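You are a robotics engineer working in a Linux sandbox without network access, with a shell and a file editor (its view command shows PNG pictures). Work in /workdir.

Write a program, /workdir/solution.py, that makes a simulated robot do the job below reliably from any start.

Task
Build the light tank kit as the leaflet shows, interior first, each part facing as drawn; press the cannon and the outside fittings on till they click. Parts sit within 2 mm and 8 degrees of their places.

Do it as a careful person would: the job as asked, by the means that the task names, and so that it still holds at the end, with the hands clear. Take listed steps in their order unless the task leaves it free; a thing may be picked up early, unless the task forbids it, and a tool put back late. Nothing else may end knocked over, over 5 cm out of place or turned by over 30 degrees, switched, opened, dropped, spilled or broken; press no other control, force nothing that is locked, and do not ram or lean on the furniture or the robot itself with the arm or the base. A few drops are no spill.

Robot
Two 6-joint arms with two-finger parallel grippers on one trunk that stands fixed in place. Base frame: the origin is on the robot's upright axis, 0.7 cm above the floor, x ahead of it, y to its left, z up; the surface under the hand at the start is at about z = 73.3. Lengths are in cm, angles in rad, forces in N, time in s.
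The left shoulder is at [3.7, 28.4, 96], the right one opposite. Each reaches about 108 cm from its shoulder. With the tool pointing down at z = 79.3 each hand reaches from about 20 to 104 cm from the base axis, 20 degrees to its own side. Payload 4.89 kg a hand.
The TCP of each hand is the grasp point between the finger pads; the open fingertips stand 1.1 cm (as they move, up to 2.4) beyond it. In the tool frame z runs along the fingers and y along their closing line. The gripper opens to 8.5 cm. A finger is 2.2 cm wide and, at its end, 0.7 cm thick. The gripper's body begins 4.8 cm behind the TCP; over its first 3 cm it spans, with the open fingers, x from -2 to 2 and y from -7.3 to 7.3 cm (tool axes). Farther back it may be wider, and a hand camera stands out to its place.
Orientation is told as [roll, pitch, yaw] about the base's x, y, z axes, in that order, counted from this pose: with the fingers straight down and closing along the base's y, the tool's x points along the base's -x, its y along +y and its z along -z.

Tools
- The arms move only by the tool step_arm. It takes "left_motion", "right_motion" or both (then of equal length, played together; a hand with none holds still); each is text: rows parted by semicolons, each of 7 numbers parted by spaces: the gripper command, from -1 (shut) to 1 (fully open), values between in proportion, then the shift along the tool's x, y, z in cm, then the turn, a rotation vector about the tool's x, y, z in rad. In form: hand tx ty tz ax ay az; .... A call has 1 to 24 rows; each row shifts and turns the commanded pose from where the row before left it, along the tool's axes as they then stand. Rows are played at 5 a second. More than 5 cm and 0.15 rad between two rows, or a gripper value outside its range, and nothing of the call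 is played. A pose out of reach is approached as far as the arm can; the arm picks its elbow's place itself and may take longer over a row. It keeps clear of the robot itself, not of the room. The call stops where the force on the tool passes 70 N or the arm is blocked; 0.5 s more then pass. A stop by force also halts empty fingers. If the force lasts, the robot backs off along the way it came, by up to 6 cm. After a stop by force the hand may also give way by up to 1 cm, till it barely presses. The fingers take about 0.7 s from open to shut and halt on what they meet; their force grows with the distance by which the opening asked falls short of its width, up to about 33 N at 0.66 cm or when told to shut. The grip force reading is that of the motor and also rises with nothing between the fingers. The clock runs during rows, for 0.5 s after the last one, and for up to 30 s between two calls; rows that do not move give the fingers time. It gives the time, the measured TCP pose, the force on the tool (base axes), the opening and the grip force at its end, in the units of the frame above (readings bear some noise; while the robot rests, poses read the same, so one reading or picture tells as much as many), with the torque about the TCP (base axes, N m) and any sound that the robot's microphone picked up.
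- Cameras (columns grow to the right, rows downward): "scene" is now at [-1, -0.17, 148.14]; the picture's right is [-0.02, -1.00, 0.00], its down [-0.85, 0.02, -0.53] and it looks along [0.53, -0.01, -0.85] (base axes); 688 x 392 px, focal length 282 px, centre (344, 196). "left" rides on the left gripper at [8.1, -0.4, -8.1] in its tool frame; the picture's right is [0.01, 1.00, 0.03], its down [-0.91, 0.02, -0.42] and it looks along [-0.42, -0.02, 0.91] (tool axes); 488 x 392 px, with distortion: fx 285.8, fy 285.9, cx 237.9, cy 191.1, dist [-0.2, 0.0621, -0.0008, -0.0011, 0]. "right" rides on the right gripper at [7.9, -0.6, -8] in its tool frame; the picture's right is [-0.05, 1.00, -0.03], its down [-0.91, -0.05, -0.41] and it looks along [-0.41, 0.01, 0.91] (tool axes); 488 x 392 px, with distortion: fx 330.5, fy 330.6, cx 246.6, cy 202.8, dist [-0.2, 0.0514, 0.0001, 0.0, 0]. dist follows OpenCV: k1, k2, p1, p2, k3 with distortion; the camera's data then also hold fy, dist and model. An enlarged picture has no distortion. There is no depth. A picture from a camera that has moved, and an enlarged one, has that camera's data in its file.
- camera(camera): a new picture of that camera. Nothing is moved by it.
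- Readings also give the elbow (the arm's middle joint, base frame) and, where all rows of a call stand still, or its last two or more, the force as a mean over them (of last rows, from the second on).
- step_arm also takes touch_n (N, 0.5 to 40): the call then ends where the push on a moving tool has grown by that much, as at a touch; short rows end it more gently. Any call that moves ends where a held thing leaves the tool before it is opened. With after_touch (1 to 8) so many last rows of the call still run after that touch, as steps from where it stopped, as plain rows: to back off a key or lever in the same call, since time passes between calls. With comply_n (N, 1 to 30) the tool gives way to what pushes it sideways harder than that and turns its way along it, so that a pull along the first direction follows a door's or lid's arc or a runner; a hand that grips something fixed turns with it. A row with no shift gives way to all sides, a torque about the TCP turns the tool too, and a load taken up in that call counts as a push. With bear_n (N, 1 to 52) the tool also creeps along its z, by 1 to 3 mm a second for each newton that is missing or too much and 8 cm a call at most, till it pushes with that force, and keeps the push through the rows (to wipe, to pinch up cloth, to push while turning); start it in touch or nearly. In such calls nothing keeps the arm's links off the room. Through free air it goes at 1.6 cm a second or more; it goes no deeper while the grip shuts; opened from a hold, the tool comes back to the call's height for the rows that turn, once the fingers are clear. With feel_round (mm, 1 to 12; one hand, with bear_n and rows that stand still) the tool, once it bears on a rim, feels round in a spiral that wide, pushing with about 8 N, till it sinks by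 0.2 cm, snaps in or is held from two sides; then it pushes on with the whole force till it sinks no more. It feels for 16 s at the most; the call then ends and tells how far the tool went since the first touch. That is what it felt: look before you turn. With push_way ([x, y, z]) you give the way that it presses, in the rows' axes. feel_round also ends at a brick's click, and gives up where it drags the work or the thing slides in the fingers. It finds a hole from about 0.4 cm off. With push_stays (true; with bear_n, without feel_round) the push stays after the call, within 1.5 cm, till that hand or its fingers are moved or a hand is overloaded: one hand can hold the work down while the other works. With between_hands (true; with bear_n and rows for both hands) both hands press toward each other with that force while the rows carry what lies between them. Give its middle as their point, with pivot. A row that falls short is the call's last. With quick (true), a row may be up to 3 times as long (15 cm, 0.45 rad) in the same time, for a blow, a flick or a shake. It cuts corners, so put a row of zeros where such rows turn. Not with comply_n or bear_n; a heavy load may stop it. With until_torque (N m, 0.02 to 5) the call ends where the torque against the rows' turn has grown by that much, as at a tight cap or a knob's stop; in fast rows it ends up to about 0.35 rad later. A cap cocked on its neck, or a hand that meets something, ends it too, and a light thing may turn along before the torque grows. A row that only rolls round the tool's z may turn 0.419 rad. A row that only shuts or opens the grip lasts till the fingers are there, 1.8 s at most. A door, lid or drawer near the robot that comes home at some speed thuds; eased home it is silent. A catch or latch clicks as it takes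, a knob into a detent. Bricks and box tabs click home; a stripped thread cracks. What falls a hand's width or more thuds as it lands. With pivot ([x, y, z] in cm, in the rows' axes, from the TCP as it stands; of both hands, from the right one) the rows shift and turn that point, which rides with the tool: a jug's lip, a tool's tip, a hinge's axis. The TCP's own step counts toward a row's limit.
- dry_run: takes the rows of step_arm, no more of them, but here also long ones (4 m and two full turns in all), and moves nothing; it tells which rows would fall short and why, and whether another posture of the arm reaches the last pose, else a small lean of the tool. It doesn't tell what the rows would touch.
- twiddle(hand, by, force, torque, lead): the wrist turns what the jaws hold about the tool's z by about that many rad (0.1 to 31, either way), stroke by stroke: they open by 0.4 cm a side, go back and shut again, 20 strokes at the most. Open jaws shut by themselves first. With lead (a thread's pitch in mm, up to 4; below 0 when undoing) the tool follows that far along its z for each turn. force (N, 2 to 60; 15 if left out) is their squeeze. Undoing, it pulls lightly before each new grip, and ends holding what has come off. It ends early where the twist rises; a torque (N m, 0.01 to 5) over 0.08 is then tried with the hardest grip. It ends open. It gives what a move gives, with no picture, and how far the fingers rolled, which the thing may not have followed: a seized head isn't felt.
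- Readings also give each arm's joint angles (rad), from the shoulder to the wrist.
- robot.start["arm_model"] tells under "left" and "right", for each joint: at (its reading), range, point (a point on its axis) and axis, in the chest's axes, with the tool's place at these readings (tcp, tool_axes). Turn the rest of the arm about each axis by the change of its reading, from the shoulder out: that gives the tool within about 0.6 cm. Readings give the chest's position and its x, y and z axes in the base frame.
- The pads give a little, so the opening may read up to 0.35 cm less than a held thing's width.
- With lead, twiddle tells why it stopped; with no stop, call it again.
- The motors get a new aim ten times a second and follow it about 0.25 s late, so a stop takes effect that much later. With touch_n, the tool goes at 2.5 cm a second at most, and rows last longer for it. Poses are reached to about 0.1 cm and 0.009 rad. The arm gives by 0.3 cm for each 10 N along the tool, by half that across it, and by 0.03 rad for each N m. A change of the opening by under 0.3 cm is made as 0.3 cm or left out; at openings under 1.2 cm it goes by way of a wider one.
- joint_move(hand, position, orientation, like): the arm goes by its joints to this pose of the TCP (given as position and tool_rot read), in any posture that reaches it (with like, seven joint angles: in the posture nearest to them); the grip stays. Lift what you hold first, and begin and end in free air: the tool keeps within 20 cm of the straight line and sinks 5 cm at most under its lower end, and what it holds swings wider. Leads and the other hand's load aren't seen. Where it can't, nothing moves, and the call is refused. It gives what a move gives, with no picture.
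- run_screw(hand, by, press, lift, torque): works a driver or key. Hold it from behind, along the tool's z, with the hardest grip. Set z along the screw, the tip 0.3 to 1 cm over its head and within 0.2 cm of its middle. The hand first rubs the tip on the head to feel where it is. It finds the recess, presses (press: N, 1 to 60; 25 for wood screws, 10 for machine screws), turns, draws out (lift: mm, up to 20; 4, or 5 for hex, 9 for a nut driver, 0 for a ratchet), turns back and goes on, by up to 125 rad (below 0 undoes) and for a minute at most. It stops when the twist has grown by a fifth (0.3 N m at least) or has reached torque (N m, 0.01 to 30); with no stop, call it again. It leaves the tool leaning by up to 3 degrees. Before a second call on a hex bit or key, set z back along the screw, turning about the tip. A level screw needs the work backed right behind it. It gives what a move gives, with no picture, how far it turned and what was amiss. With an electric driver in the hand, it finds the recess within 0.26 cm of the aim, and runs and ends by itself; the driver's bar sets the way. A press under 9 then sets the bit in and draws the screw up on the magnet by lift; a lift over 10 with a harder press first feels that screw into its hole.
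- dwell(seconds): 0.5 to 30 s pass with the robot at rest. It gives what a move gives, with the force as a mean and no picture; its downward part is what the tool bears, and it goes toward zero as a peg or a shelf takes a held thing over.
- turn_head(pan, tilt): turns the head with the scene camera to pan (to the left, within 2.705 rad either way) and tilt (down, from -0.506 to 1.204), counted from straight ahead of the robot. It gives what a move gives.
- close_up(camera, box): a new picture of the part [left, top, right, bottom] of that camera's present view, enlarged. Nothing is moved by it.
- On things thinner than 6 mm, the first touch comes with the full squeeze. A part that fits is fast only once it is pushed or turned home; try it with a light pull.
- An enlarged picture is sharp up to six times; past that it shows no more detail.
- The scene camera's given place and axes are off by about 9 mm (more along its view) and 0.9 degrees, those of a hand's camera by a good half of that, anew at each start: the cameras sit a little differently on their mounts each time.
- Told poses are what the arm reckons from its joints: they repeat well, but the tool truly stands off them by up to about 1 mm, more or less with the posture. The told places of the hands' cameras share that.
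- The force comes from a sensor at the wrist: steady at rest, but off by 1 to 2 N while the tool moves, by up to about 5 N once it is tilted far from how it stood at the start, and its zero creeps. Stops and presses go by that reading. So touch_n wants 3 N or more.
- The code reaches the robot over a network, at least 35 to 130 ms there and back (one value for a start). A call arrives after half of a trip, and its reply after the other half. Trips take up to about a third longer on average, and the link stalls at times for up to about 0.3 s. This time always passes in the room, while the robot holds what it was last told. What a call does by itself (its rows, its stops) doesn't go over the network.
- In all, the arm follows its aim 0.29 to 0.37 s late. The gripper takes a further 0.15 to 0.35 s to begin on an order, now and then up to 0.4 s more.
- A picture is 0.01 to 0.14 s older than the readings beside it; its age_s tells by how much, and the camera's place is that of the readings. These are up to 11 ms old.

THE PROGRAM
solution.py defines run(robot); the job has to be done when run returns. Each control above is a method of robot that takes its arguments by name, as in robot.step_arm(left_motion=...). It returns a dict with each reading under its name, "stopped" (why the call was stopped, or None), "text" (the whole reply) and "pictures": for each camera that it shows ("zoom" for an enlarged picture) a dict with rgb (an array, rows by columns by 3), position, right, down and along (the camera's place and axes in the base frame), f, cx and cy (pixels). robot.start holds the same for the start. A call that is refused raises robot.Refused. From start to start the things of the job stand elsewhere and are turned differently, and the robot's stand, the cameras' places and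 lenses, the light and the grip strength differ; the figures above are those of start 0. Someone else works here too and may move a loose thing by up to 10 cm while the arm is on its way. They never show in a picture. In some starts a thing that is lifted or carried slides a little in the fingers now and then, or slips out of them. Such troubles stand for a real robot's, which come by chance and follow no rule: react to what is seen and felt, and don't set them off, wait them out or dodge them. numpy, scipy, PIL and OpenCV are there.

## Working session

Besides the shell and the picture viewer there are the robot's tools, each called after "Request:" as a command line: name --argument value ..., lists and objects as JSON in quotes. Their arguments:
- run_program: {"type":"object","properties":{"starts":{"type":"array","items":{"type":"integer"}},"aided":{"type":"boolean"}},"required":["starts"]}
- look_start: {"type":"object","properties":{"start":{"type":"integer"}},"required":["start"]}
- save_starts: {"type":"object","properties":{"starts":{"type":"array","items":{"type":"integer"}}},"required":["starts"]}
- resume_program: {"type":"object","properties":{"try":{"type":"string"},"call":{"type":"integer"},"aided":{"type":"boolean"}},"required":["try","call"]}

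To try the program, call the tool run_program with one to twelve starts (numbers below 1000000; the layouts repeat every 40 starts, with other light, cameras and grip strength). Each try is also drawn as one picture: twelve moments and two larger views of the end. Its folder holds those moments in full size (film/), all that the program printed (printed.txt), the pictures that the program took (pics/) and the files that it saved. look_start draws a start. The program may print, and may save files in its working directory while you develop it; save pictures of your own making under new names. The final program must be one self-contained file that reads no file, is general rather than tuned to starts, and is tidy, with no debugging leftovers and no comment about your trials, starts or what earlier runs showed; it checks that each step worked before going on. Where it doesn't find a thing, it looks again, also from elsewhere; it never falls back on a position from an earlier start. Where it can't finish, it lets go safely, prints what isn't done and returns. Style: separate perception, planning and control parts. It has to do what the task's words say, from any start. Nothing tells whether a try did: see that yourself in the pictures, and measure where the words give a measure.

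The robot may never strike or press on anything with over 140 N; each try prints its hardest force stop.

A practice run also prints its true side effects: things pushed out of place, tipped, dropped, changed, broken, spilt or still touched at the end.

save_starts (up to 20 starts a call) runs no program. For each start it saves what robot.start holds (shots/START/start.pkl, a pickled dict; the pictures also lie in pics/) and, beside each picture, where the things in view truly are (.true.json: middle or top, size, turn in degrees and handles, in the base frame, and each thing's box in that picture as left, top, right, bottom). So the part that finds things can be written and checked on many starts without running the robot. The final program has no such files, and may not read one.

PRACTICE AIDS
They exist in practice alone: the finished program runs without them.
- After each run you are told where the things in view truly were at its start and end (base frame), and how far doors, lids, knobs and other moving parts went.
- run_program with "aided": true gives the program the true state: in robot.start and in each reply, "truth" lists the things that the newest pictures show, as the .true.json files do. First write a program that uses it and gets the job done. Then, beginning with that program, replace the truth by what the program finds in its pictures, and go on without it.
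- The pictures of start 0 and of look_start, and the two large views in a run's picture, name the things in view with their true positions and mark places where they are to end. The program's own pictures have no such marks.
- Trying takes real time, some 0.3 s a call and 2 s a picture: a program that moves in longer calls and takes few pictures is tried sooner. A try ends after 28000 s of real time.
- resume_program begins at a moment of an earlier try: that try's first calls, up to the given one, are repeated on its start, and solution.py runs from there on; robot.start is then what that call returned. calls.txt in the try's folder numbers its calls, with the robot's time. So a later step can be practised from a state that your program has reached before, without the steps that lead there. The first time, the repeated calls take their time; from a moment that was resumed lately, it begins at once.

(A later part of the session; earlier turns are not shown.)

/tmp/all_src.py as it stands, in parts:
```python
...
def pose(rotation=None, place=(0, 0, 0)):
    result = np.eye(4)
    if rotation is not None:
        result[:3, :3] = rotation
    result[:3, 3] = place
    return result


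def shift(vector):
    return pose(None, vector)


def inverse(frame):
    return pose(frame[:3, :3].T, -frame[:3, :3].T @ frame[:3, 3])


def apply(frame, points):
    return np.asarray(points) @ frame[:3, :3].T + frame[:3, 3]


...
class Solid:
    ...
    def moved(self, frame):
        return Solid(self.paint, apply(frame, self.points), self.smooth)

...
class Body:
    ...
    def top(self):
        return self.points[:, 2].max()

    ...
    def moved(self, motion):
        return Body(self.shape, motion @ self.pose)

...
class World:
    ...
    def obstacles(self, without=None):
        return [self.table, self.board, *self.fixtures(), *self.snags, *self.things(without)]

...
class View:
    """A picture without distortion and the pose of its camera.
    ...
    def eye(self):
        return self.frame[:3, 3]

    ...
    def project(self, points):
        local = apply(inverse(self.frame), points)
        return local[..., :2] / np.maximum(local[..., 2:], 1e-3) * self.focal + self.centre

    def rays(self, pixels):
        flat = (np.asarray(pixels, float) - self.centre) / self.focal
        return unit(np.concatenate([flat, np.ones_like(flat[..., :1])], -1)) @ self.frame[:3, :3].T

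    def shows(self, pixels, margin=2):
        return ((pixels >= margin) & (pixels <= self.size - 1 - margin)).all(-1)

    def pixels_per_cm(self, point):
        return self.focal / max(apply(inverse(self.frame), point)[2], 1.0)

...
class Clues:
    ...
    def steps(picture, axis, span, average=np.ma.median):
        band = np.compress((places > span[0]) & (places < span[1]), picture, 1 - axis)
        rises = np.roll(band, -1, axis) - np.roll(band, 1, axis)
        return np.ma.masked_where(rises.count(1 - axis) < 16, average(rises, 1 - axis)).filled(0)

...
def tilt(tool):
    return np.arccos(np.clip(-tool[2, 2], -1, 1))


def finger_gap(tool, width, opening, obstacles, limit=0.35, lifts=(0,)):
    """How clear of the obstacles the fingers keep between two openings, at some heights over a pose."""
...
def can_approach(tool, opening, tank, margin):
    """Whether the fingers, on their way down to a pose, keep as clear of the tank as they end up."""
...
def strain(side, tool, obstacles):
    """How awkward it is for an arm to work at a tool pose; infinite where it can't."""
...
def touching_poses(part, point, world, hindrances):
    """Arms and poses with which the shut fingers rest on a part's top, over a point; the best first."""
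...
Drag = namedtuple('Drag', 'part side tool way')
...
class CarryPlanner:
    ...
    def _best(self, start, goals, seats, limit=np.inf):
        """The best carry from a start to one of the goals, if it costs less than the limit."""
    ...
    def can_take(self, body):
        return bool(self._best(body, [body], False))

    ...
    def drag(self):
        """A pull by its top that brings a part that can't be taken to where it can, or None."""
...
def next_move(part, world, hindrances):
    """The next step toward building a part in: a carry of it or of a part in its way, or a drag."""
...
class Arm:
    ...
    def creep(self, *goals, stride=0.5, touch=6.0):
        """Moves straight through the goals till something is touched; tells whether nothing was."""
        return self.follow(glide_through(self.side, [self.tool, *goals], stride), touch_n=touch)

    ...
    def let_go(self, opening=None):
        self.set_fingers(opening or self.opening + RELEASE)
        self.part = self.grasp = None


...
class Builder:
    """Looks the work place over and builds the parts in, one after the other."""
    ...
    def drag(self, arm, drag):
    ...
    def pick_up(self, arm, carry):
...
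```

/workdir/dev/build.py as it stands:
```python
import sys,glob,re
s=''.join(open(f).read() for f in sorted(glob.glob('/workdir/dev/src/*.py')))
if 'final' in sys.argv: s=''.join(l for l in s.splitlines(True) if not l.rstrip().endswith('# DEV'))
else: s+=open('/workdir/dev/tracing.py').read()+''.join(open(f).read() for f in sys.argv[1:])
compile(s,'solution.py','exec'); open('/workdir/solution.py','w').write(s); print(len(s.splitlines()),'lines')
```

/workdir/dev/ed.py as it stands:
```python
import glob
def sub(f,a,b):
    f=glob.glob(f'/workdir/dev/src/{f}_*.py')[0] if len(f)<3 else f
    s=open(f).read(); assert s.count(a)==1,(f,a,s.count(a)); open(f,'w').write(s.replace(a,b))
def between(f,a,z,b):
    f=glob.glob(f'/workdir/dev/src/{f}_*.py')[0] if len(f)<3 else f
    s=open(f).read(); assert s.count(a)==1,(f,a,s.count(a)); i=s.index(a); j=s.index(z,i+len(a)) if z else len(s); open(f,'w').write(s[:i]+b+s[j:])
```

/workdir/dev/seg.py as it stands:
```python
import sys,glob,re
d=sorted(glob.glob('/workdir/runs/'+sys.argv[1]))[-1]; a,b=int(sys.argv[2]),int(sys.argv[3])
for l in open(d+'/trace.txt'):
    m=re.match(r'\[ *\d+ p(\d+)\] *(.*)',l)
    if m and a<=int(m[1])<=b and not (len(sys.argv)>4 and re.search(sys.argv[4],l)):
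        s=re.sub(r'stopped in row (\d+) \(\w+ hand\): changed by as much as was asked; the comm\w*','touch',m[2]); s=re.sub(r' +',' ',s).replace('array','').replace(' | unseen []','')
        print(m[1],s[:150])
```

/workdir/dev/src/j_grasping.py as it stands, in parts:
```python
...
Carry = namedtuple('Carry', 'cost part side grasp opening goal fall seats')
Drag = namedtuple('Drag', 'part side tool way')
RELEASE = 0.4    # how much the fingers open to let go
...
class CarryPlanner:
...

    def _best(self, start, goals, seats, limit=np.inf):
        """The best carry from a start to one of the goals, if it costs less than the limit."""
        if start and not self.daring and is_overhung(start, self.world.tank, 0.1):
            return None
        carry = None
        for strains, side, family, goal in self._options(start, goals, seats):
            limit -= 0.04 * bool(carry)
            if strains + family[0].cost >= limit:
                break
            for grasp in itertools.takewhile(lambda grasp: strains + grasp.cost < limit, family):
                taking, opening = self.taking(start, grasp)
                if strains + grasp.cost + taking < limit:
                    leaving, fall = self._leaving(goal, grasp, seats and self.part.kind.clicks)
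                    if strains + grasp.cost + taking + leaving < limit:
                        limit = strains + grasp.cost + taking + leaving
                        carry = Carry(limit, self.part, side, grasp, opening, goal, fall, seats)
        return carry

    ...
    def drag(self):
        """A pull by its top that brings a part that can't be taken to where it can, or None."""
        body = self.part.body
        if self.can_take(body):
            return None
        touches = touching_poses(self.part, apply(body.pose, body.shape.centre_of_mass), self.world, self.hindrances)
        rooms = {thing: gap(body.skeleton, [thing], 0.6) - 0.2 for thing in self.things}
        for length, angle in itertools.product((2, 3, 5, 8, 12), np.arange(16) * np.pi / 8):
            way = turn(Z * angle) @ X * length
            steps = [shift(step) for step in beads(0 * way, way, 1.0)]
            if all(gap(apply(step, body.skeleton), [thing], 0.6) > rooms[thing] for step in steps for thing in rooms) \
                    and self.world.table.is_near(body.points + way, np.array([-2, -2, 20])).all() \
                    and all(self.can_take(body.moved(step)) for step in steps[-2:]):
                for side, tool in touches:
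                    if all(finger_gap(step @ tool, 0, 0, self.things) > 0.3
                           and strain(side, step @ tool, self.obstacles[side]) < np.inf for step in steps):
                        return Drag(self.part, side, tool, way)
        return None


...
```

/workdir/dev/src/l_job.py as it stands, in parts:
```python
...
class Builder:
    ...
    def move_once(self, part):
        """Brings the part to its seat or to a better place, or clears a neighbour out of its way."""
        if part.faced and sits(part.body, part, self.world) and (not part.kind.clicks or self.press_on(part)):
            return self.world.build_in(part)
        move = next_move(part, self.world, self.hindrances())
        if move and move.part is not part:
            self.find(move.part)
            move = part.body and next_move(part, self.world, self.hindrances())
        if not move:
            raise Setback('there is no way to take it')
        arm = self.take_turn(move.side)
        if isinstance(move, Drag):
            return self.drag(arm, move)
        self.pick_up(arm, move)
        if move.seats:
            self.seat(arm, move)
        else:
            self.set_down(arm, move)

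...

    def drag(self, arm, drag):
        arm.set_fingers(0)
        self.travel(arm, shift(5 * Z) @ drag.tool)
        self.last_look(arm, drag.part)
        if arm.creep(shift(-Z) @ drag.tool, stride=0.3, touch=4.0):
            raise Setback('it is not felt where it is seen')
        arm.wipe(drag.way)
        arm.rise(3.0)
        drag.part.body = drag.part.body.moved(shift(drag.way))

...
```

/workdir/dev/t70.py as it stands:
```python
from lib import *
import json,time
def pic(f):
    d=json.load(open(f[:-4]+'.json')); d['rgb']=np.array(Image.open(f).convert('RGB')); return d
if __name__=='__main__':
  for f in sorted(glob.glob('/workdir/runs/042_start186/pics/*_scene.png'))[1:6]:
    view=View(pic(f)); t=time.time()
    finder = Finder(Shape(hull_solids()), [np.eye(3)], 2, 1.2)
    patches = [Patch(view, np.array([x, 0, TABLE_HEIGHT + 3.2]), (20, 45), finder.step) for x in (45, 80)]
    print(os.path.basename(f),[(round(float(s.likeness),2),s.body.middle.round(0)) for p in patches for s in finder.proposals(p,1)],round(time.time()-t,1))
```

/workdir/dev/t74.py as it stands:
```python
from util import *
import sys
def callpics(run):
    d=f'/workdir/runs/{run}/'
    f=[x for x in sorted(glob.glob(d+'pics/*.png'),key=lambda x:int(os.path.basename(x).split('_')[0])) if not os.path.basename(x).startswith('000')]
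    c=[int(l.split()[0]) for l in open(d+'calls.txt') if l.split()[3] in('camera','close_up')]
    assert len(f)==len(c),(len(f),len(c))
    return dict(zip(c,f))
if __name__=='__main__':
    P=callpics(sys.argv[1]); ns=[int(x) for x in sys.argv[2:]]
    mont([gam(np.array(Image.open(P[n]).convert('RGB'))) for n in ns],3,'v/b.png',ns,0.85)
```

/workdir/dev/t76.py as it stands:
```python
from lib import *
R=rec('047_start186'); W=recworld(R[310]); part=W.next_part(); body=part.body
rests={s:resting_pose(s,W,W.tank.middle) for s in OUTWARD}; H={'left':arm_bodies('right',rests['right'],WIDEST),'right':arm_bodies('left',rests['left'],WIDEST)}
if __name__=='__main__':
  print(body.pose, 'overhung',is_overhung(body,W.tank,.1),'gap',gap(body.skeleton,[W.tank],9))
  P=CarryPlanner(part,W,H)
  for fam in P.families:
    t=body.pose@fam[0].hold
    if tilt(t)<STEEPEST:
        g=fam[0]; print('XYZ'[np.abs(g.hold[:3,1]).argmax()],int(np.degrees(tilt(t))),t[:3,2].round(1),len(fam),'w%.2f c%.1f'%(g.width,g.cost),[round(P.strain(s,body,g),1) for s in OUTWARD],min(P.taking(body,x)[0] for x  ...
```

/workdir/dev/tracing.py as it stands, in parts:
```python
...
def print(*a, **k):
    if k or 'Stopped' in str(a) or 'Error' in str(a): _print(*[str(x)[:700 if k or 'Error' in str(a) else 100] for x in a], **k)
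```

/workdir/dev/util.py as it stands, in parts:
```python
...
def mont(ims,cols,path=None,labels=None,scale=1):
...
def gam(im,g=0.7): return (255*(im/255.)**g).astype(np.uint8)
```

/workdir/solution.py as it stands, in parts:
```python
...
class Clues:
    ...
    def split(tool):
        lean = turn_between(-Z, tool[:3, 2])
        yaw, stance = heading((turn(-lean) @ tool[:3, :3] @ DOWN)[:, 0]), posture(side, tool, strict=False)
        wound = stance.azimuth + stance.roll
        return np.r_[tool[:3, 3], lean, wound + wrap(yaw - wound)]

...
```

```bash
cd /workdir/dev && cp -r src bak/src_i && cat > e26.py <<'EOF'
from ed import *
sub('j', "Drag = namedtuple('Drag', 'part side tool way')", "Drag = namedtuple('Drag', 'part side tool way grip')")
sub('j', '''    def _best(self, start, goals, seats, limit=np.inf):
        """The best carry from a start to one of the goals, if it costs less than the limit."""
        if start and not self.daring and''', '''    def _best(self, start, goals, seats, limit=np.inf, lifts=True):
        """The best carry from a start to one of the goals, if it costs less than the limit."""
        if start and lifts and not self.daring and''')
sub('j', '''        """A pull by its top that brings a part that can't be taken to where it can, or None."""
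        body = self.part.body
        if self.can_take(body):
            return None
        touches = touching_poses(self.part, apply(body.pose, body.shape.centre_of_mass), self.world, self.hindrances)
''', '''        """A pull that brings a part that can't be taken to where it can, or None.

        It is pulled in a grip if the fingers get round it, and else by its top.
        """
        body = self.part.body
        if self.can_take(body):
            return None
        touches = touching_poses(self.part, apply(body.pose, body.shape.centre_of_mass), self.world, self.hindrances)
        pulls = [(side, tool, 0, 0.3, None) for side, tool in touches]
        if grip := self._best(body, [body], False, lifts=False):
            pulls.insert(0, (grip.side, body.pose @ grip.grasp.hold, grip.opening, self.margin, grip))
''')
sub('j', '''                for side, tool in touches:
                    if all(finger_gap(step @ tool, 0, 0, self.things) > 0.3
                           and strain(side, step @ tool, self.obstacles[side]) < np.inf for step in steps):
                        return Drag(self.part, side, tool, way)
''', '''                for side, tool, opening, margin, grip in pulls:
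                    if all(finger_gap(step @ tool, opening, opening, self.things) > margin
                           and strain(side, step @ tool, self.obstacles[side]) < np.inf for step in steps) \\
                            and can_approach(steps[-1] @ tool, opening, self.world.tank, 0.4):
                        return Drag(self.part, side, tool, way, grip)
''')
sub('l', '''        if isinstance(move, Drag):
            return self.drag(arm, move)
''', '''        if isinstance(move, Drag):
            return self.pull_in_grip(arm, move) if move.grip else self.pull_by_top(arm, move)
''')
sub('l', '''    def drag(self, arm, drag):
''', '''    def pull_in_grip(self, arm, drag):
        self.pick_up(arm, drag.grip)
        arm.creep(shift(0.1 * Z) @ arm.tool, shift(0.1 * Z + drag.way) @ arm.tool)
        drag.part.body = arm.load
        arm.let_go(drag.grip.opening)

    def pull_by_top(self, arm, drag):
''')
EOF
python e26.py && python lint.py && python - <<'EOF'
from t76 import *
import time; t=time.time(); m=next_move(part,W,H); print(type(m).__name__,m.side,m.way,np.degrees(tilt(m.tool)),m.grip and (m.grip.grasp.width,m.grip.opening),time.time()-t)
EOF
python mkresume.py 047_start186 310 1
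```

```text
undefined set() blank3 0 2688
Drag right [2. 0. 0.] 15.678990477168952 (np.float64(2.646187775275901), np.float64(3.746187775275901)) 3.4849934577941895
2789 lines
call 786
```

Request:
resume_program --try "047_start186" --call 786 --aided true

```text
start 186: the program ran to its end; ended at 2144 s after 162 calls; force stops 0; side effects: none; picture: runs/049_start186/film.png
truly, at the start (base frame, cm): tank lower hull middle [41.2, -4.5, 77.9], turned -88.0 degrees; model gearbox middle [50.0, 25.0, 77.0], turned 114.0 degrees; model seat middle [51.1, 10.7, 77.2], turned 100.0 degrees; shell bin middle [48.6, -48.6, 76.3], turned -5.0 degrees; model engine middle [36.5, -32.9, 77.1], turned -7.0 degrees; model radiator middle [47.8, 29.5, 77.1], turned -68.0 degrees; model fuel cell middle [40.4, -22.1, 77.0], turned -149.0 degrees; tank nose deck middle [33.7, -50.5, 75.6], turned -50.0 degrees; tank turret deck middle [53.2, -37.4, 76.1], turned -96.0 degrees; tank grille deck middle [40.3, 18.9, 76.2], turned -89.0 degrees; tank exhaust deck middle [38.4, 27.7, 76.6], turned 85.0 degrees; tank turret middle [29.1, -27.2, 77.0], turned 90.0 degrees; model cannon middle [29.8, 14.4, 76.2], turned 99.0 degrees; tank cupola middle [24.3, 12.8, 76.1], turned -179.0 degrees; model searchlight middle [44.3, -44.0, 75.1], turned -118.0 degrees; round tank hatch middle [42.6, 13.4, 75.9], turned -137.0 degrees
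truly, at the end (base frame, cm): tank lower hull middle [41.1, -4.6, 77.9], turned -88.0 degrees; tank nose deck middle [41.3, -13.2, 81.3], turned -88.0 degrees; tank turret deck middle [41.2, -6.9, 81.3], turned -88.0 degrees; tank grille deck middle [41.0, -0.8, 80.9], turned -88.0 degrees; tank exhaust deck middle [40.8, 5.0, 81.3], turned -88.0 degrees; tank turret middle [41.2, -8.0, 83.7], turned -88.0 degrees; model cannon middle [41.4, -15.3, 83.5], turned -89.0 degrees; tank cupola middle [42.1, -5.7, 85.7], turned -178.0 degrees; model searchlight middle [39.4, -8.3, 86.0], turned -89.0 degrees; round tank hatch middle [44.5, -13.6, 82.6], turned -150.0 degrees; model locker middle [34.9, -7.0, 80.8], turned 92.0 degrees; model fuel drum middle [47.1, 4.6, 81.3], turned -88.0 degrees; model locker middle [47.4, -6.6, 80.8], turned -89.0 degrees; model fuel drum middle [34.6, 4.2, 81.3], turned -88.0 degrees
```

```bash
cd /workdir/dev && python seg.py 049_start186 1 400 'push|load|tank 0|let go|REVIEW|seen1|seen2|TOUCH|pre 0|touch' | cut -c1-135 | head -24; python mkresume.py 047_start1028 123 1 && cat > /tmp/x_bias.py <<'EOF'

_sl=sight_load
def sight_load(view, load, tool, tank):
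    return _sl(view, load, tool, tank)
_slt=Builder.sight_load_and_tank
def _biased(self, arm, point, reaches):
    _slt(self, arm, point, reaches)
    self.world.tank = self.world.tank.moved(shift(0.17 * self.world.tank.pose[:3, 0]))
Builder.sight_load_and_tank=_biased
sight_load=_sl
EOF
python build.py /tmp/x_resume.py /tmp/x_bias.py
```

```text
17 seen4 drum 0.69 [ 42.5 -22. 76.1] t86
17 DRAG drum right t15 [-0.13 0.24 -0.96] [2. 0. 0.]
18 held 2.68 [-0.05 0. 0.02] [0. 0. 0.]deg
22 seen4 drum 0.72 [ 44.6 -22. 76.1] t86
22 CARRY drum right c1.7 t15/15 Z z1.32 w2.65 f0.00 o1.1 MOVE [ 48.64 -27.17 76.04]
23 held 2.68 [-0.02 0. -0.02] [0. 0. 0.]deg
23 right touch [ 48.73 -27.81 78.32] [-2.0, 0.5, 1.6] 2.68
27 seen4 drum 0.75 [ 48.7 -27.3 76.1] t85
27 CARRY drum right c3.8 t25/59 X z1.66 w3.89 f0.00 o1.1 MOVE [ 48.64 -27.17 76.47]
28 held 3.89 [-0.01 -0. -0.02] [0. 0. 0.]deg
28 SETBACK it has slipped from the fingers
45 seen4 drum 0.54 [ 47.7 -24.9 76.1] t86
47 CARRY drum right c0.8 t3/1 X z1.74 w3.89 f0.00 o1.1 MOVE [ 48.64 -27.17 76.04]
48 held 3.89 [-0.02 -0. 0.06] [0. 0. 0.]deg
48 right touch [ 48.97 -27.24 77.93] [-0.7, -0.3, 0.6] 3.89
52 seen4 drum 0.75 [ 48.5 -27.2 76.1] t86
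54 CARRY drum right c3.7 t56/30 X z1.09 w3.89 f0.00 o1.1 MOVE [ 48.64 -27.17 76.47]
55 held 3.89 [-0.09 -0. 0.07] [0. 0. 0.]deg
55 right touch [ 48.62 -28.52 78.24] [-1.9, 0.9, 1.3] 3.89
59 CARRY drum right c0.8 t0/0 X z0.64 w3.89 f0.00 o1.1 SEAT
60 held 3.89 [-0.04 0. 0.02] [0. 0. 0.]deg
62 right touch [34.4 4.18 82.94] [-0.9, -0.4, 1.1] 3.89
62 right bear3 [34.36 4.17 82.79] [-1.8, -0.4, 2.8] 3.89
63 seated 0.76 [-0.02 -0.01 -0. ] [ 0. -0. 0.4]deg* | 0.75 [-0.02 -0.03 0.07] [ 0.8 -0.1 0.4]deg
2789 lines
call 364
2799 lines
```

Request:
resume_program --try "047_start1028" --call 364 --aided true

```text
start 1028: the program ran to its end; ended at 888 s after 51 calls; force stops 0; side effects: none; picture: runs/050_start1028/film.png
truly, at the start (base frame, cm): tank lower hull middle [60.5, 4.6, 77.2], turned -85.0 degrees; model gearbox middle [66.1, 33.7, 76.4], turned -115.0 degrees; model seat middle [50.8, 1.9, 76.6], turned -120.0 degrees; shell bin middle [52.6, -38.1, 75.7], turned -10.0 degrees; model engine middle [58.8, -17.5, 76.5], turned -95.0 degrees; model radiator middle [66.4, 38.8, 76.5], turned 165.0 degrees; model fuel cell middle [60.0, -10.6, 76.4], turned 162.0 degrees; tank nose deck middle [63.3, -27.4, 75.9], turned 11.0 degrees; tank turret deck middle [70.1, -42.3, 75.1], turned -160.0 degrees; tank grille deck middle [57.0, 26.0, 75.6], turned 95.0 degrees; tank exhaust deck middle [56.2, 33.9, 76.0], turned 96.0 degrees; tank turret middle [52.5, -19.6, 76.4], turned 113.0 degrees; model cannon middle [47.2, 26.1, 75.6], turned -45.0 degrees; tank cupola middle [68.0, 22.8, 75.5], turned 24.0 degrees; model searchlight middle [73.8, -29.1, 75.4], turned 159.0 degrees; round tank hatch middle [55.3, 44.7, 74.5], turned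 20.0 degrees
truly, at the end (base frame, cm): tank lower hull middle [60.5, 4.4, 77.2], turned -83.0 degrees; shell bin middle [60.7, 3.2, 78.1], turned 97.0 degrees; model engine middle [60.0, 8.3, 78.0], turned -83.0 degrees; tank nose deck middle [61.5, -3.4, 80.3], turned -83.0 degrees; tank turret deck middle [60.8, 2.4, 80.3], turned -83.0 degrees; tank grille deck middle [57.0, 26.0, 75.6], turned 95.0 degrees; tank exhaust deck middle [59.5, 13.0, 80.3], turned -83.0 degrees; tank turret middle [52.5, -19.6, 76.4], turned 113.0 degrees; model cannon middle [47.2, 26.1, 75.6], turned -45.0 degrees; tank cupola middle [68.0, 22.8, 75.5], turned 24.0 degrees; model searchlight middle [73.8, -29.1, 75.4], turned 159.0 degrees; round tank hatch middle [55.3, 44.7, 74.5], turned 20.0 degrees; model locker middle [64.2, 27.9, 75.5], turned -80.0 degrees; model fuel drum middle [48.4, 12.1, 75.6], turned 21.0 degrees; model locker middle [49.1, -33.3, 75.5], turned 16.0 degrees; model fuel drum middle [78.2, -29.7, 74.8], turned 96.0 degrees
```

```bash
cd /workdir/dev && python mkresume.py 047_start1028 123 2 && python build.py /tmp/x_resume.py /tmp/x_bias.py
```

```text
2789 lines
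call 364
2799 lines
```

Request:
resume_program --try "047_start1028" --call 364 --aided true

```text
start 1028: the program ran to its end; ended at 944 s after 80 calls; force stops 0; side effects: none; picture: runs/051_start1028/film.png
truly, at the start (base frame, cm): tank lower hull middle [60.5, 4.6, 77.2], turned -85.0 degrees; model gearbox middle [66.1, 33.7, 76.4], turned -115.0 degrees; model seat middle [50.8, 1.9, 76.6], turned -120.0 degrees; shell bin middle [52.6, -38.1, 75.7], turned -10.0 degrees; model engine middle [58.8, -17.5, 76.5], turned -95.0 degrees; model radiator middle [66.4, 38.8, 76.5], turned 165.0 degrees; model fuel cell middle [60.0, -10.6, 76.4], turned 162.0 degrees; tank nose deck middle [63.3, -27.4, 75.9], turned 11.0 degrees; tank turret deck middle [70.1, -42.3, 75.1], turned -160.0 degrees; tank grille deck middle [57.0, 26.0, 75.6], turned 95.0 degrees; tank exhaust deck middle [56.2, 33.9, 76.0], turned 96.0 degrees; tank turret middle [52.5, -19.6, 76.4], turned 113.0 degrees; model cannon middle [47.2, 26.1, 75.6], turned -45.0 degrees; tank cupola middle [68.0, 22.8, 75.5], turned 24.0 degrees; model searchlight middle [73.8, -29.1, 75.4], turned 159.0 degrees; round tank hatch middle [55.3, 44.7, 74.5], turned 20.0 degrees
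truly, at the end (base frame, cm): tank lower hull middle [60.5, 4.4, 77.2], turned -83.0 degrees; shell bin middle [60.7, 3.2, 78.1], turned 97.0 degrees; model engine middle [60.0, 8.3, 78.0], turned -83.0 degrees; tank nose deck middle [61.5, -3.4, 80.3], turned -83.0 degrees; tank turret deck middle [60.8, 2.4, 80.3], turned -83.0 degrees; tank grille deck middle [60.1, 7.8, 80.0], turned -83.0 degrees; tank exhaust deck middle [59.5, 13.0, 80.3], turned -83.0 degrees; tank turret middle [52.5, -19.6, 76.4], turned 113.0 degrees; model cannon middle [47.2, 26.1, 75.6], turned -45.0 degrees; tank cupola middle [68.0, 22.8, 75.5], turned 24.0 degrees; model searchlight middle [73.8, -29.1, 75.4], turned 159.0 degrees; model locker middle [64.2, 27.9, 75.5], turned -80.0 degrees; model fuel drum middle [48.4, 12.1, 75.6], turned 21.0 degrees; model locker middle [49.1, -33.3, 75.5], turned 16.0 degrees; model fuel drum middle [78.2, -29.7, 74.8], turned 96.0 degrees
```

```bash
cd /workdir/dev && python seg.py 051_start1028 1 400 'push|load|tank 0|REVIEW|seen|TOUCH|pre 0' | cut -c1-135 | head -24
```

```text
26 STRAY exhaust deck 0.26 (([61.7, -3.9, 81.9]), ([-0.06, 0.24, -0.97]))
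28 STRAY exhaust deck 0.75 (([59.5, 13. , 80.4]), ([-0., 0., 1.]))
30 BUILT exhaust deck rss245/252
32 CARRY grille deck left c4.1 t0/0 X z1.37 w5.11 f0.45 o1.1 SEAT
33 held 5.13 [-0.07 -0. 0.03] [0. 0. 0.]deg
35 left touch [60.09 7.62 84.36] [-0.6, 0.2, 1.8] 5.13
36 left touch [60.04 7.55 84.37] [-0.3, 0.2, 1.7] 5.13
37 left touch [60.03 7.48 84.36] [-0.7, 0.1, 0.5] 5.13
38 left touch [60.05 7.79 83.01] [-0.3, 0.1, 0.6] 5.13
38 let go at [-0.15 0.04 0.44] [ 0.2 -0.1 0.1]deg 5.13 [6.73]
39 seated 0.74 [ 0.02 0.01 -0. ] [-0.2 0. 0.2]deg* | 0.60 [ 0.04 -0.3 0.13] [-7. -0.5 0.3]deg
39 BUILT grille deck rss247/252
41 END
```

```bash
cd /workdir/dev && python build.py final && python lint.py && cp -r src bak/src_j && md5sum ../solution.py
```

```text
2688 lines
undefined set() blank3 0 2688
e40bf5f216e58eeb9548ed2063070518  ../solution.py
```

Request:
run_program --starts '[203,209,215,221,227,233,239]'

```text
start 203: the program ran to its end; ended at 1239 s after 553 calls; force stops 0; side effects: none; picture: runs/052_start203/film.png
truly, at the start (base frame, cm): tank lower hull middle [69.9, -3.7, 77.5], turned -84.0 degrees; model gearbox middle [80.6, 24.6, 76.7], turned 93.0 degrees; model seat middle [59.7, 28.1, 76.9], turned -75.0 degrees; shell bin middle [78.4, -35.9, 76.8], turned -143.0 degrees; model engine middle [78.7, -42.6, 76.7], turned -110.0 degrees; model radiator middle [80.5, 30.3, 76.7], turned -90.0 degrees; model fuel cell middle [83.9, -38.2, 76.3], turned 65.0 degrees; tank nose deck middle [71.7, 26.1, 76.2], turned 69.0 degrees; tank turret deck middle [67.4, -38.9, 76.2], turned 91.0 degrees; tank grille deck middle [69.6, 17.6, 75.9], turned -105.0 degrees; tank exhaust deck middle [71.6, -25.5, 76.2], turned 39.0 degrees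; tank turret middle [57.6, -30.1, 76.6], turned 108.0 degrees; model cannon middle [61.4, 17.5, 75.9], turned 90.0 degrees; tank cupola middle [56.1, 20.4, 75.7], turned -163.0 degrees; model searchlight middle [60.2, -48.4, 75.1], turned -140.0 degrees; round tank hatch middle [56.7, 13.4, 75.6], turned 55.0 degrees
truly, at the end (base frame, cm): tank lower hull middle [70.0, -3.8, 77.5], turned -83.0 degrees; model gearbox middle [71.0, -12.6, 78.4], turned 97.0 degrees; model seat middle [70.6, -9.2, 78.5], turned -84.0 degrees; model radiator middle [69.1, 4.1, 78.4], turned 97.0 degrees; tank nose deck middle [71.0, -12.1, 80.8], turned -84.0 degrees; tank turret deck middle [70.3, -6.0, 80.8], turned -83.0 degrees; tank grille deck middle [69.6, -0.1, 80.5], turned -83.0 degrees; tank exhaust deck middle [68.9, 5.5, 80.9], turned -83.0 degrees; tank turret middle [70.5, -7.1, 83.2], turned -84.0 degrees; model cannon middle [71.2, -14.2, 83.0], turned -84.0 degrees; tank cupola middle [71.1, -4.8, 85.1], turned -128.0 degrees; model searchlight middle [68.7, -7.5, 85.4], turned -83.0 degrees; round tank hatch middle [74.1, -12.3, 82.1], turned 27.0 degrees; model locker middle [76.3, -5.3, 80.4], turned -84.0 degrees; model fuel drum middle [75.1, 5.6, 80.9], turned 97.0 degrees; model locker middle [64.2, -6.7, 80.4], turned 97.0 degrees
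nose deck: it has slipped from the fingers

start 209: the program ran to its end; ended at 7608 s after 3120 calls; force stops 0; side effects: tk locker0 on the floor; picture: runs/052_start209/film.png
truly, at the start (base frame, cm): tank lower hull middle [80.6, 8.1, 77.8], turned 100.0 degrees; model gearbox middle [82.4, 31.4, 76.9], turned 25.0 degrees; model seat middle [56.4, 29.5, 76.5], turned 180.0 degrees; shell bin middle [79.5, -38.1, 76.2], turned 162.0 degrees; model engine middle [87.0, -18.8, 77.0], turned 143.0 degrees; model radiator middle [64.9, -3.3, 77.0], turned 177.0 degrees; model fuel cell middle [84.4, 37.3, 76.9], turned -103.0 degrees; tank nose deck middle [77.6, -18.6, 76.4], turned -86.0 degrees; tank turret deck middle [89.8, -43.5, 75.5], turned -16.0 degrees; tank grille deck middle [77.1, -28.0, 76.1], turned 122.0 degrees; tank exhaust deck middle [74.8, 25.8, 76.5], turned 91.0 degrees; tank turret middle [73.9, 34.3, 76.8], turned -166.0 degrees; model cannon middle [66.9, 22.0, 76.1], turned 97.0 degrees; tank cupola middle [67.2, 6.7, 75.9], turned 118.0 degrees; model searchlight middle [69.8, -38.4, 75.4], turned -25.0 degrees; round tank hatch middle [57.1, 23.8, 74.9], turned 115.0 degrees
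truly, at the end (base frame, cm): tank lower hull middle [80.7, 8.1, 77.8], turned 100.0 degrees; model gearbox middle [79.1, 16.8, 78.6], turned -80.0 degrees; model seat middle [79.7, 13.5, 78.8], turned 100.0 degrees; model engine middle [81.4, 3.9, 78.7], turned -80.0 degrees; model radiator middle [82.1, 0.1, 78.7], turned -80.0 degrees; model fuel cell middle [82.5, -2.0, 78.6], turned 100.0 degrees; tank nose deck middle [79.2, 16.4, 81.0], turned 100.0 degrees; tank turret deck middle [80.4, 10.2, 81.0], turned 100.0 degrees; tank grille deck middle [81.4, 4.4, 80.7], turned 100.0 degrees; tank exhaust deck middle [82.4, -1.2, 81.1], turned 101.0 degrees; tank turret middle [80.2, 11.3, 83.4], turned 101.0 degrees; model cannon middle [78.9, 18.4, 83.3], turned 100.0 degrees; tank cupola middle [79.6, 8.9, 85.4], turned 145.0 degrees; model searchlight middle [81.9, 11.9, 85.7], turned 100.0 degrees; round tank hatch middle [76.0, 16.4, 82.4], turned 105.0 degrees; model locker middle [67.5, 47.4, 1.2], turned 0.0 degrees
crate: it is nowhere to be seen
crate: it is nowhere to be seen
crate: it is nowhere to be seen
crate: it is nowhere to be seen
crate: it is nowhere to be seen
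crate: it is nowhere to be seen
solution.py:1345: RuntimeWarning: divide by zero encountered in divide
  x, y = x / z, y / z
crate: it is nowhere to be seen
crate: it is nowhere to be seen
crate: it is nowhere to be seen
crate: it is nowhere to be seen
crate: it is nowhere to be seen
crate: it is nowhere to be seen
crate: it is nowhere to be seen
crate: it is nowhere to be seen
crate: it is nowhere to be seen
Stopped: the crate could not be built in. Parts not built in: crate, crate, drum, drum.

start 215: the program ran to its end; ended at 1335 s after 600 calls; force stops 0; side effects: none; picture: runs/052_start215/film.png
truly, at the start (base frame, cm): tank lower hull middle [48.1, 0.0, 76.6], turned -157.0 degrees; model gearbox middle [58.4, 30.4, 75.7], turned 59.0 degrees; model seat middle [32.1, 37.2, 75.9], turned -174.0 degrees; shell bin middle [38.2, -23.7, 75.9], turned 179.0 degrees; model engine middle [63.5, -28.0, 75.8], turned -24.0 degrees; model radiator middle [58.6, 36.9, 75.8], turned -95.0 degrees; model fuel cell middle [32.0, -14.1, 74.9], turned -166.0 degrees; tank nose deck middle [49.0, 33.8, 75.2], turned -77.0 degrees; tank turret deck middle [48.8, 24.6, 75.2], turned 81.0 degrees; tank grille deck middle [47.8, -32.4, 74.9], turned -33.0 degrees; tank exhaust deck middle [49.5, -19.7, 75.3], turned 42.0 degrees; tank turret middle [39.3, -42.4, 74.8], turned -85.0 degrees; model cannon middle [39.4, 20.9, 74.9], turned 122.0 degrees; tank cupola middle [31.0, 17.7, 73.9], turned -165.0 degrees; model searchlight middle [61.0, -36.7, 74.2], turned 82.0 degrees; round tank hatch middle [45.8, 18.1, 74.6], turned -10.0 degrees
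truly, at the end (base frame, cm): tank lower hull middle [48.1, 0.0, 76.6], turned -157.0 degrees; model gearbox middle [39.9, -3.5, 77.4], turned 23.0 degrees; model radiator middle [55.5, 3.1, 77.5], turned -157.0 degrees; tank nose deck middle [40.3, -3.3, 79.9], turned -157.0 degrees; tank turret deck middle [46.1, -0.9, 79.9], turned -157.0 degrees; tank grille deck middle [51.5, 1.4, 79.5], turned -157.0 degrees; tank exhaust deck middle [56.7, 3.6, 79.9], turned -157.0 degrees; tank turret middle [45.1, -1.3, 82.2], turned -157.0 degrees; model cannon middle [38.6, -4.1, 82.1], turned -157.0 degrees; tank cupola middle [47.6, -1.3, 84.2], turned 157.0 degrees; model searchlight middle [44.2, 0.3, 84.5], turned -157.0 degrees; round tank hatch middle [41.1, -6.3, 81.2], turned -57.0 degrees; model locker middle [48.4, -6.5, 79.4], turned -158.0 degrees; model fuel drum middle [53.8, 9.0, 79.9], turned 23.0 degrees; model locker middle [43.7, 4.7, 79.4], turned -157.0 degrees; model fuel drum middle [58.6, -2.3, 79.9], turned -157.0 degrees
drum: the fingers did not get hold of it
turret: it has left its place

start 221: the program ran to its end; ended at 1644 s after 704 calls; force stops 0; side effects: none; picture: runs/052_start221/film.png
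truly, at the start (base frame, cm): tank lower hull middle [71.5, 8.2, 77.0], turned -82.0 degrees; model gearbox middle [74.4, 35.7, 76.2], turned 160.0 degrees; model seat middle [56.6, 14.0, 76.3], turned -93.0 degrees; shell bin middle [80.3, -39.1, 75.4], turned 28.0 degrees; model engine middle [64.7, -36.0, 75.4], turned 50.0 degrees; model radiator middle [59.2, 5.2, 76.2], turned 37.0 degrees; model fuel cell middle [83.4, -9.4, 76.2], turned 74.0 degrees; tank nose deck middle [89.0, -40.2, 74.8], turned -179.0 degrees; tank turret deck middle [87.9, -25.1, 75.7], turned 148.0 degrees; tank grille deck middle [65.7, 34.9, 75.4], turned 101.0 degrees; tank exhaust deck middle [67.4, 28.2, 75.8], turned 96.0 degrees; tank turret middle [60.5, -18.3, 76.1], turned -33.0 degrees; model cannon middle [57.6, 27.6, 75.4], turned -89.0 degrees; tank cupola middle [53.1, 28.3, 75.3], turned 141.0 degrees; model searchlight middle [59.5, -32.0, 75.2], turned 76.0 degrees; round tank hatch middle [58.6, 34.7, 75.2], turned 167.0 degrees
truly, at the end (base frame, cm): tank lower hull middle [71.9, 8.6, 77.0], turned -80.0 degrees; model gearbox middle [73.4, 0.5, 77.7], turned 100.0 degrees; model seat middle [72.8, 3.6, 77.9], turned -79.0 degrees; model radiator middle [70.5, 15.8, 77.8], turned -79.0 degrees; model fuel cell middle [70.2, 17.7, 77.7], turned 100.0 degrees; tank nose deck middle [73.3, 1.0, 80.0], turned -80.0 degrees; tank turret deck middle [72.3, 6.5, 80.0], turned -80.0 degrees; tank grille deck middle [71.3, 11.9, 79.7], turned -80.0 degrees; tank exhaust deck middle [70.4, 17.0, 80.0], turned -79.0 degrees; tank turret middle [72.5, 5.5, 82.2], turned -80.0 degrees; model cannon middle [73.7, -0.9, 82.0], turned -79.0 degrees; tank cupola middle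 [73.0, 7.7, 84.0], turned 145.0 degrees; model searchlight middle [70.9, 5.0, 84.2], turned -80.0 degrees; round tank hatch middle [76.2, 1.0, 81.2], turned 127.0 degrees; model locker middle [77.8, 7.6, 79.6], turned 101.0 degrees; model fuel drum middle [64.9, 15.5, 80.0], turned 100.0 degrees
nose deck: it has slipped from the fingers
nose deck: it has slipped from the fingers
exhaust deck: it has slipped from the fingers
grille deck: it has slipped from the fingers

start 227: the program ran to its end; ended at 1288 s after 575 calls; force stops 0; side effects: none; picture: runs/052_start227/film.png
truly, at the start (base frame, cm): tank lower hull middle [76.1, 19.1, 77.7], turned -49.0 degrees; model gearbox middle [63.4, 39.8, 77.0], turned 105.0 degrees; model seat middle [41.1, 38.1, 76.2], turned -13.0 degrees; shell bin middle [96.2, -1.4, 77.1], turned 119.0 degrees; model engine middle [94.5, -20.1, 77.0], turned -40.0 degrees; model radiator middle [66.1, 2.6, 77.0], turned 132.0 degrees; model fuel cell middle [56.2, 44.7, 77.0], turned -114.0 degrees; tank nose deck middle [103.8, -12.8, 76.5], turned 96.0 degrees; tank turret deck middle [86.0, -8.8, 76.5], turned 165.0 degrees; tank grille deck middle [58.1, 28.6, 76.2], turned -51.0 degrees; tank exhaust deck middle [52.2, 34.4, 76.5], turned 152.0 degrees; tank turret middle [74.3, -12.7, 76.9], turned -24.0 degrees; model cannon middle [51.4, 20.9, 76.2], turned -57.0 degrees; tank cupola middle [68.0, 41.4, 75.7], turned -127.0 degrees; model searchlight middle [89.9, -25.1, 76.0], turned -33.0 degrees; round tank hatch middle [59.2, 11.3, 75.9], turned 40.0 degrees
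truly, at the end (base frame, cm): tank lower hull middle [76.0, 19.1, 77.7], turned -48.0 degrees; model gearbox middle [81.4, 13.0, 78.5], turned 132.0 degrees; model fuel cell middle [69.8, 26.1, 78.5], turned 132.0 degrees; tank nose deck middle [81.2, 13.3, 80.7], turned -48.0 degrees; tank turret deck middle [77.4, 17.6, 80.7], turned -48.0 degrees; tank grille deck middle [73.7, 21.6, 80.5], turned -48.0 degrees; tank exhaust deck middle [70.3, 25.5, 80.8], turned -48.0 degrees; tank turret middle [78.1, 16.8, 82.9], turned -48.0 degrees; model cannon middle [82.4, 11.9, 82.8], turned -48.0 degrees; tank cupola middle [77.3, 19.0, 84.7], turned 131.0 degrees; model searchlight middle [77.0, 15.6, 85.0], turned -49.0 degrees; round tank hatch middle [83.6, 14.8, 82.0], turned 61.0 degrees; model locker middle [81.6, 21.3, 80.4], turned -48.0 degrees; model fuel drum middle [66.4, 21.3, 80.8], turned 131.0 degrees; model locker middle [73.2, 13.8, 80.4], turned -48.0 degrees; model fuel drum middle [74.9, 28.8, 80.8], turned -48.0 degrees

start 233: the program ran to its end; ended at 1197 s after 543 calls; force stops 0; side effects: none; picture: runs/052_start233/film.png
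truly, at the start (base frame, cm): tank lower hull middle [58.1, 2.7, 77.8], turned -87.0 degrees; model gearbox middle [64.4, 30.6, 76.9], turned 166.0 degrees; model seat middle [41.6, 27.9, 77.1], turned 126.0 degrees; shell bin middle [51.1, -42.6, 76.2], turned 159.0 degrees; model engine middle [67.3, -22.1, 77.0], turned -50.0 degrees; model radiator middle [48.0, -4.2, 77.0], turned 13.0 degrees; model fuel cell middle [62.3, 37.2, 76.9], turned 66.0 degrees; tank nose deck middle [63.2, -43.9, 75.5], turned -162.0 degrees; tank turret deck middle [59.0, -18.5, 76.4], turned 175.0 degrees; tank grille deck middle [54.3, 21.6, 76.1], turned 96.0 degrees; tank exhaust deck middle [51.5, 32.4, 76.5], turned 107.0 degrees; tank turret middle [49.4, -21.1, 76.9], turned 103.0 degrees; model cannon middle [46.4, 19.6, 76.1], turned 92.0 degrees; tank cupola middle [53.3, 42.8, 75.1], turned 116.0 degrees; model searchlight middle [43.3, -32.7, 75.8], turned 94.0 degrees; round tank hatch middle [70.2, 25.5, 75.0], turned 177.0 degrees
truly, at the end (base frame, cm): tank lower hull middle [58.2, 2.7, 77.8], turned -87.0 degrees; model gearbox middle [58.6, -6.4, 78.7], turned 93.0 degrees; model seat middle [58.5, -2.9, 78.8], turned -87.0 degrees; model engine middle [57.9, 7.0, 78.7], turned 93.0 degrees; model radiator middle [57.7, 10.9, 78.7], turned -87.0 degrees; model fuel cell middle [57.6, 13.1, 78.7], turned -87.0 degrees; tank nose deck middle [58.6, -5.9, 81.1], turned -87.0 degrees; tank turret deck middle [58.2, 0.4, 81.1], turned -87.0 degrees; tank grille deck middle [57.9, 6.5, 80.8], turned -87.0 degrees; tank exhaust deck middle [57.7, 12.3, 81.2], turned -87.0 degrees; tank turret middle [58.3, -0.7, 83.6], turned -87.0 degrees; model cannon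 middle [58.7, -8.0, 83.4], turned -87.0 degrees; tank cupola middle [59.2, 1.6, 85.6], turned 93.0 degrees; model searchlight middle [56.5, -1.1, 85.8], turned -87.0 degrees; round tank hatch middle [61.7, -6.3, 82.5], turned 138.0 degrees; model locker middle [64.5, 0.8, 80.7], turned -87.0 degrees

start 239: the program ran to its end; ended at 1157 s after 511 calls; force stops 0; side effects: none; picture: runs/052_start239/film.png
truly, at the start (base frame, cm): tank lower hull middle [71.1, 1.4, 76.8], turned -44.0 degrees; model gearbox middle [60.9, 25.9, 76.0], turned -159.0 degrees; model seat middle [61.3, -9.3, 76.2], turned -154.0 degrees; shell bin middle [90.9, -37.4, 75.3], turned 121.0 degrees; model engine middle [94.1, -15.1, 76.1], turned 153.0 degrees; model radiator middle [90.8, -7.9, 76.1], turned -177.0 degrees; model fuel cell middle [57.2, 30.1, 76.0], turned 146.0 degrees; tank nose deck middle [95.9, -30.1, 75.4], turned 53.0 degrees; tank turret deck middle [78.2, -26.0, 75.6], turned 139.0 degrees; tank grille deck middle [57.9, 18.2, 75.3], turned 132.0 degrees; tank exhaust deck middle [85.0, -18.9, 75.6], turned 73.0 degrees; tank turret middle [52.2, 22.8, 76.0], turned 67.0 degrees; model cannon middle [53.0, 7.8, 75.3], turned 117.0 degrees; tank cupola middle [59.9, -2.4, 75.2], turned 138.0 degrees; model searchlight middle [105.7, -23.3, 74.6], turned 67.0 degrees; round tank hatch middle [61.2, 38.5, 74.2], turned 43.0 degrees
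truly, at the end (base frame, cm): tank lower hull middle [71.1, 1.4, 76.8], turned -44.0 degrees; model gearbox middle [76.8, -4.1, 77.5], turned 136.0 degrees; model seat middle [74.6, -2.0, 77.7], turned -45.0 degrees; model engine middle [68.4, 3.9, 77.6], turned 136.0 degrees; model fuel cell middle [64.7, 7.5, 77.5], turned 136.0 degrees; tank nose deck middle [76.5, -3.8, 79.7], turned -44.0 degrees; tank turret deck middle [72.5, 0.0, 79.7], turned -44.0 degrees; tank grille deck middle [68.8, 3.6, 79.4], turned -44.0 degrees; tank exhaust deck middle [65.2, 7.1, 79.7], turned -44.0 degrees; tank turret middle [73.2, -0.7, 81.8], turned -44.0 degrees; model cannon middle [77.8, -5.1, 81.6], turned -44.0 degrees; tank cupola middle [72.4, 1.3, 83.5], turned -180.0 degrees; model searchlight middle [72.3, -2.0, 83.7], turned -45.0 degrees; round tank hatch middle [78.7, -2.2, 80.8], turned 35.0 degrees; model locker middle [68.8, -3.9, 79.3], turned 136.0 degrees; model fuel drum middle [69.3, 10.6, 79.7], turned 136.0 degrees
```

```bash
cd /workdir/dev; python - <<'EOF'
from t74 import *
P=callpics('052_start209'); T={int(l.split()[0]):float(l.split()[1]) for l in open('/workdir/runs/052_start209/calls.txt')}
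S=[n for n in P if P[n].endswith('scene.png')]; print([(n,T[n]) for n in S[:8]]); print(sorted(os.listdir('/workdir/runs/052_start209/film')))
ims=[np.array(Image.open(f).convert('RGB')) for f in ['/workdir/runs/052_start209/pics/000_scene.png']+[P[n] for n in (S[1],S[3],S[4])]]
mont(ims,2,'v/b.png',[0,S[1],S[3],S[4]])
EOF
sed -n 1338,1348p ../solution.py
```

```text
[(3, 4.1), (39, 81.9), (41, 92.1), (58, 139.0), (405, 927.4), (412, 935.2), (582, 1360.5), (590, 1368.5)]
['00_0s.png', '01_753s.png', '02_1921s.png', '03_2811s.png', '04_3972s.png', '05_4428s.png', '06_4878s.png', '07_5782s.png', '08_6246s.png', '09_6698s.png', '10_7137s.png', '11_7608s.png']
    def shares(self, sketches, turns, places):
        """For many turns of a shape and places of its middle, how much of its edges and its paints show."""
        camera, count = inverse(self.view.frame), sketches.EDGES
        turns, places = np.float32(camera[:3, :3] @ turns).transpose(0, 2, 1), np.float32(apply(camera, places))
        way = ((turns @ places[..., None])[..., 0] @ sketches.ways.T).argmin(1)
        x, y, z = np.moveaxis(sketches.points[way] @ turns + places[:, None], -1, 0)
        along_x, along_y, along_z = np.moveaxis(sketches.tangents[way] @ turns, -1, 0)
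        x, y = x / z, y / z
        across = np.arctan2(along_x - x[:, :count] * along_z, y[:, :count] * along_z - along_y)
        channels = np.hstack([np.round(across * DIRECTIONS / np.pi).astype(int) % DIRECTIONS, sketches.paints[way]])
        cells = tuple(np.clip((flat * self.view.focal + centre) / self.pitch + 1.5, 0, size - 1).astype(int)
```

View /workdir/dev/v/b.png

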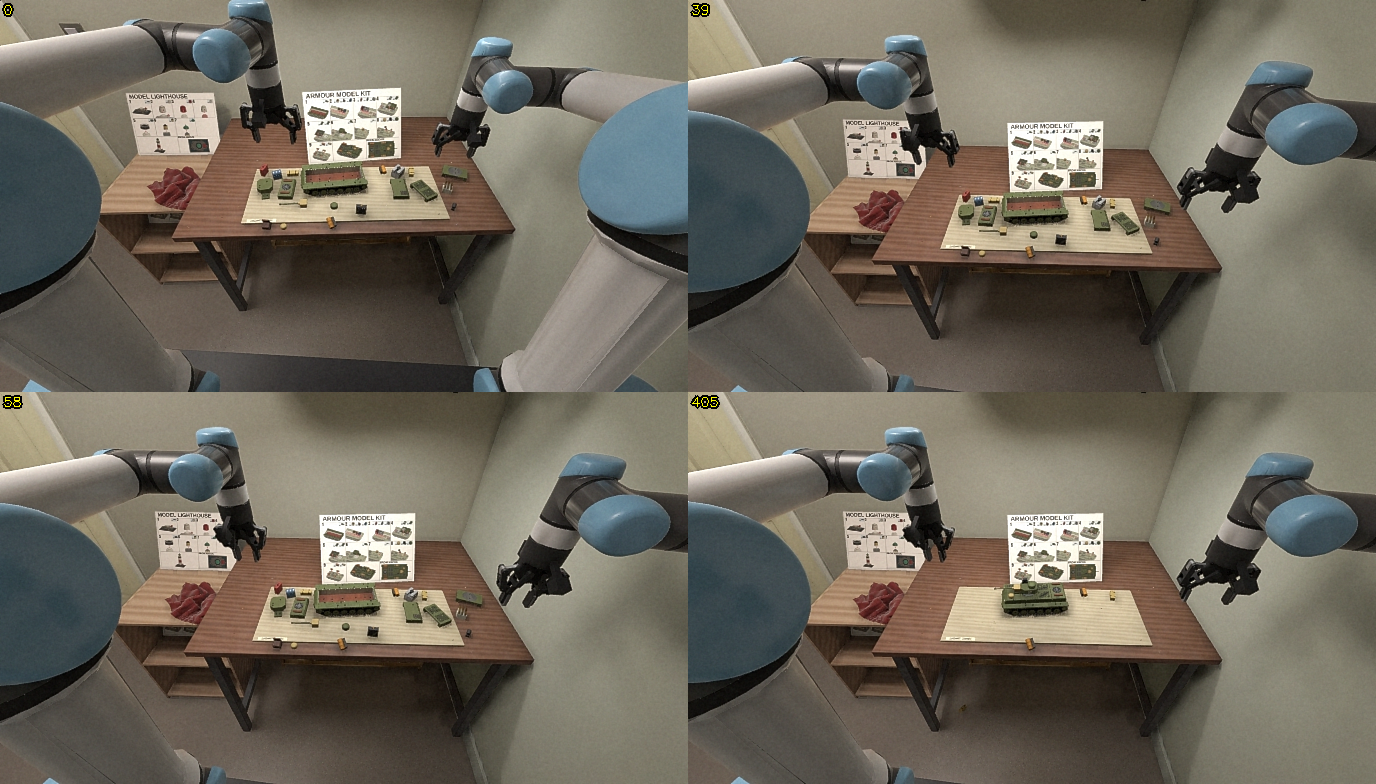

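```bash
cd /workdir/dev && cat > t77.py <<'EOF'
from t70 import *
from t74 import callpics
run='052_start209'; P=callpics(run)
v=View(pic(P[58])); r=v.rays([305,200]); spot=v.eye+r*(76.0-v.eye[2])/r[2]; print(spot)
ims=[];lab=[]
for n,f in P.items():
    if 58<n<405:
        v=View(pic(f)); p=v.project(spot)
        if v.shows(p,-10) and apply(inverse(v.frame),spot)[2]>5:
            h=7*v.pixels_per_cm(spot); k=100/h
            ims.append(gam(cv2.warpAffine(v.rgb,np.array([[k,0,100-k*p[0]],[0,k,100-k*p[1]]]),(200,200)))); lab.append(n)
print(lab); mont(ims,6,'v/b.png',lab)
EOF
python t77.py
```

```text
[85.971 25.859 76.   ]
[59, 61, 67, 69, 75, 77, 109, 111, 151, 192, 194, 198, 223, 225, 229, 232, 234, 236, 267, 269, 272, 292, 294, 300, 347, 349, 358, 368, 370, 379, 381, 383, 385]
```

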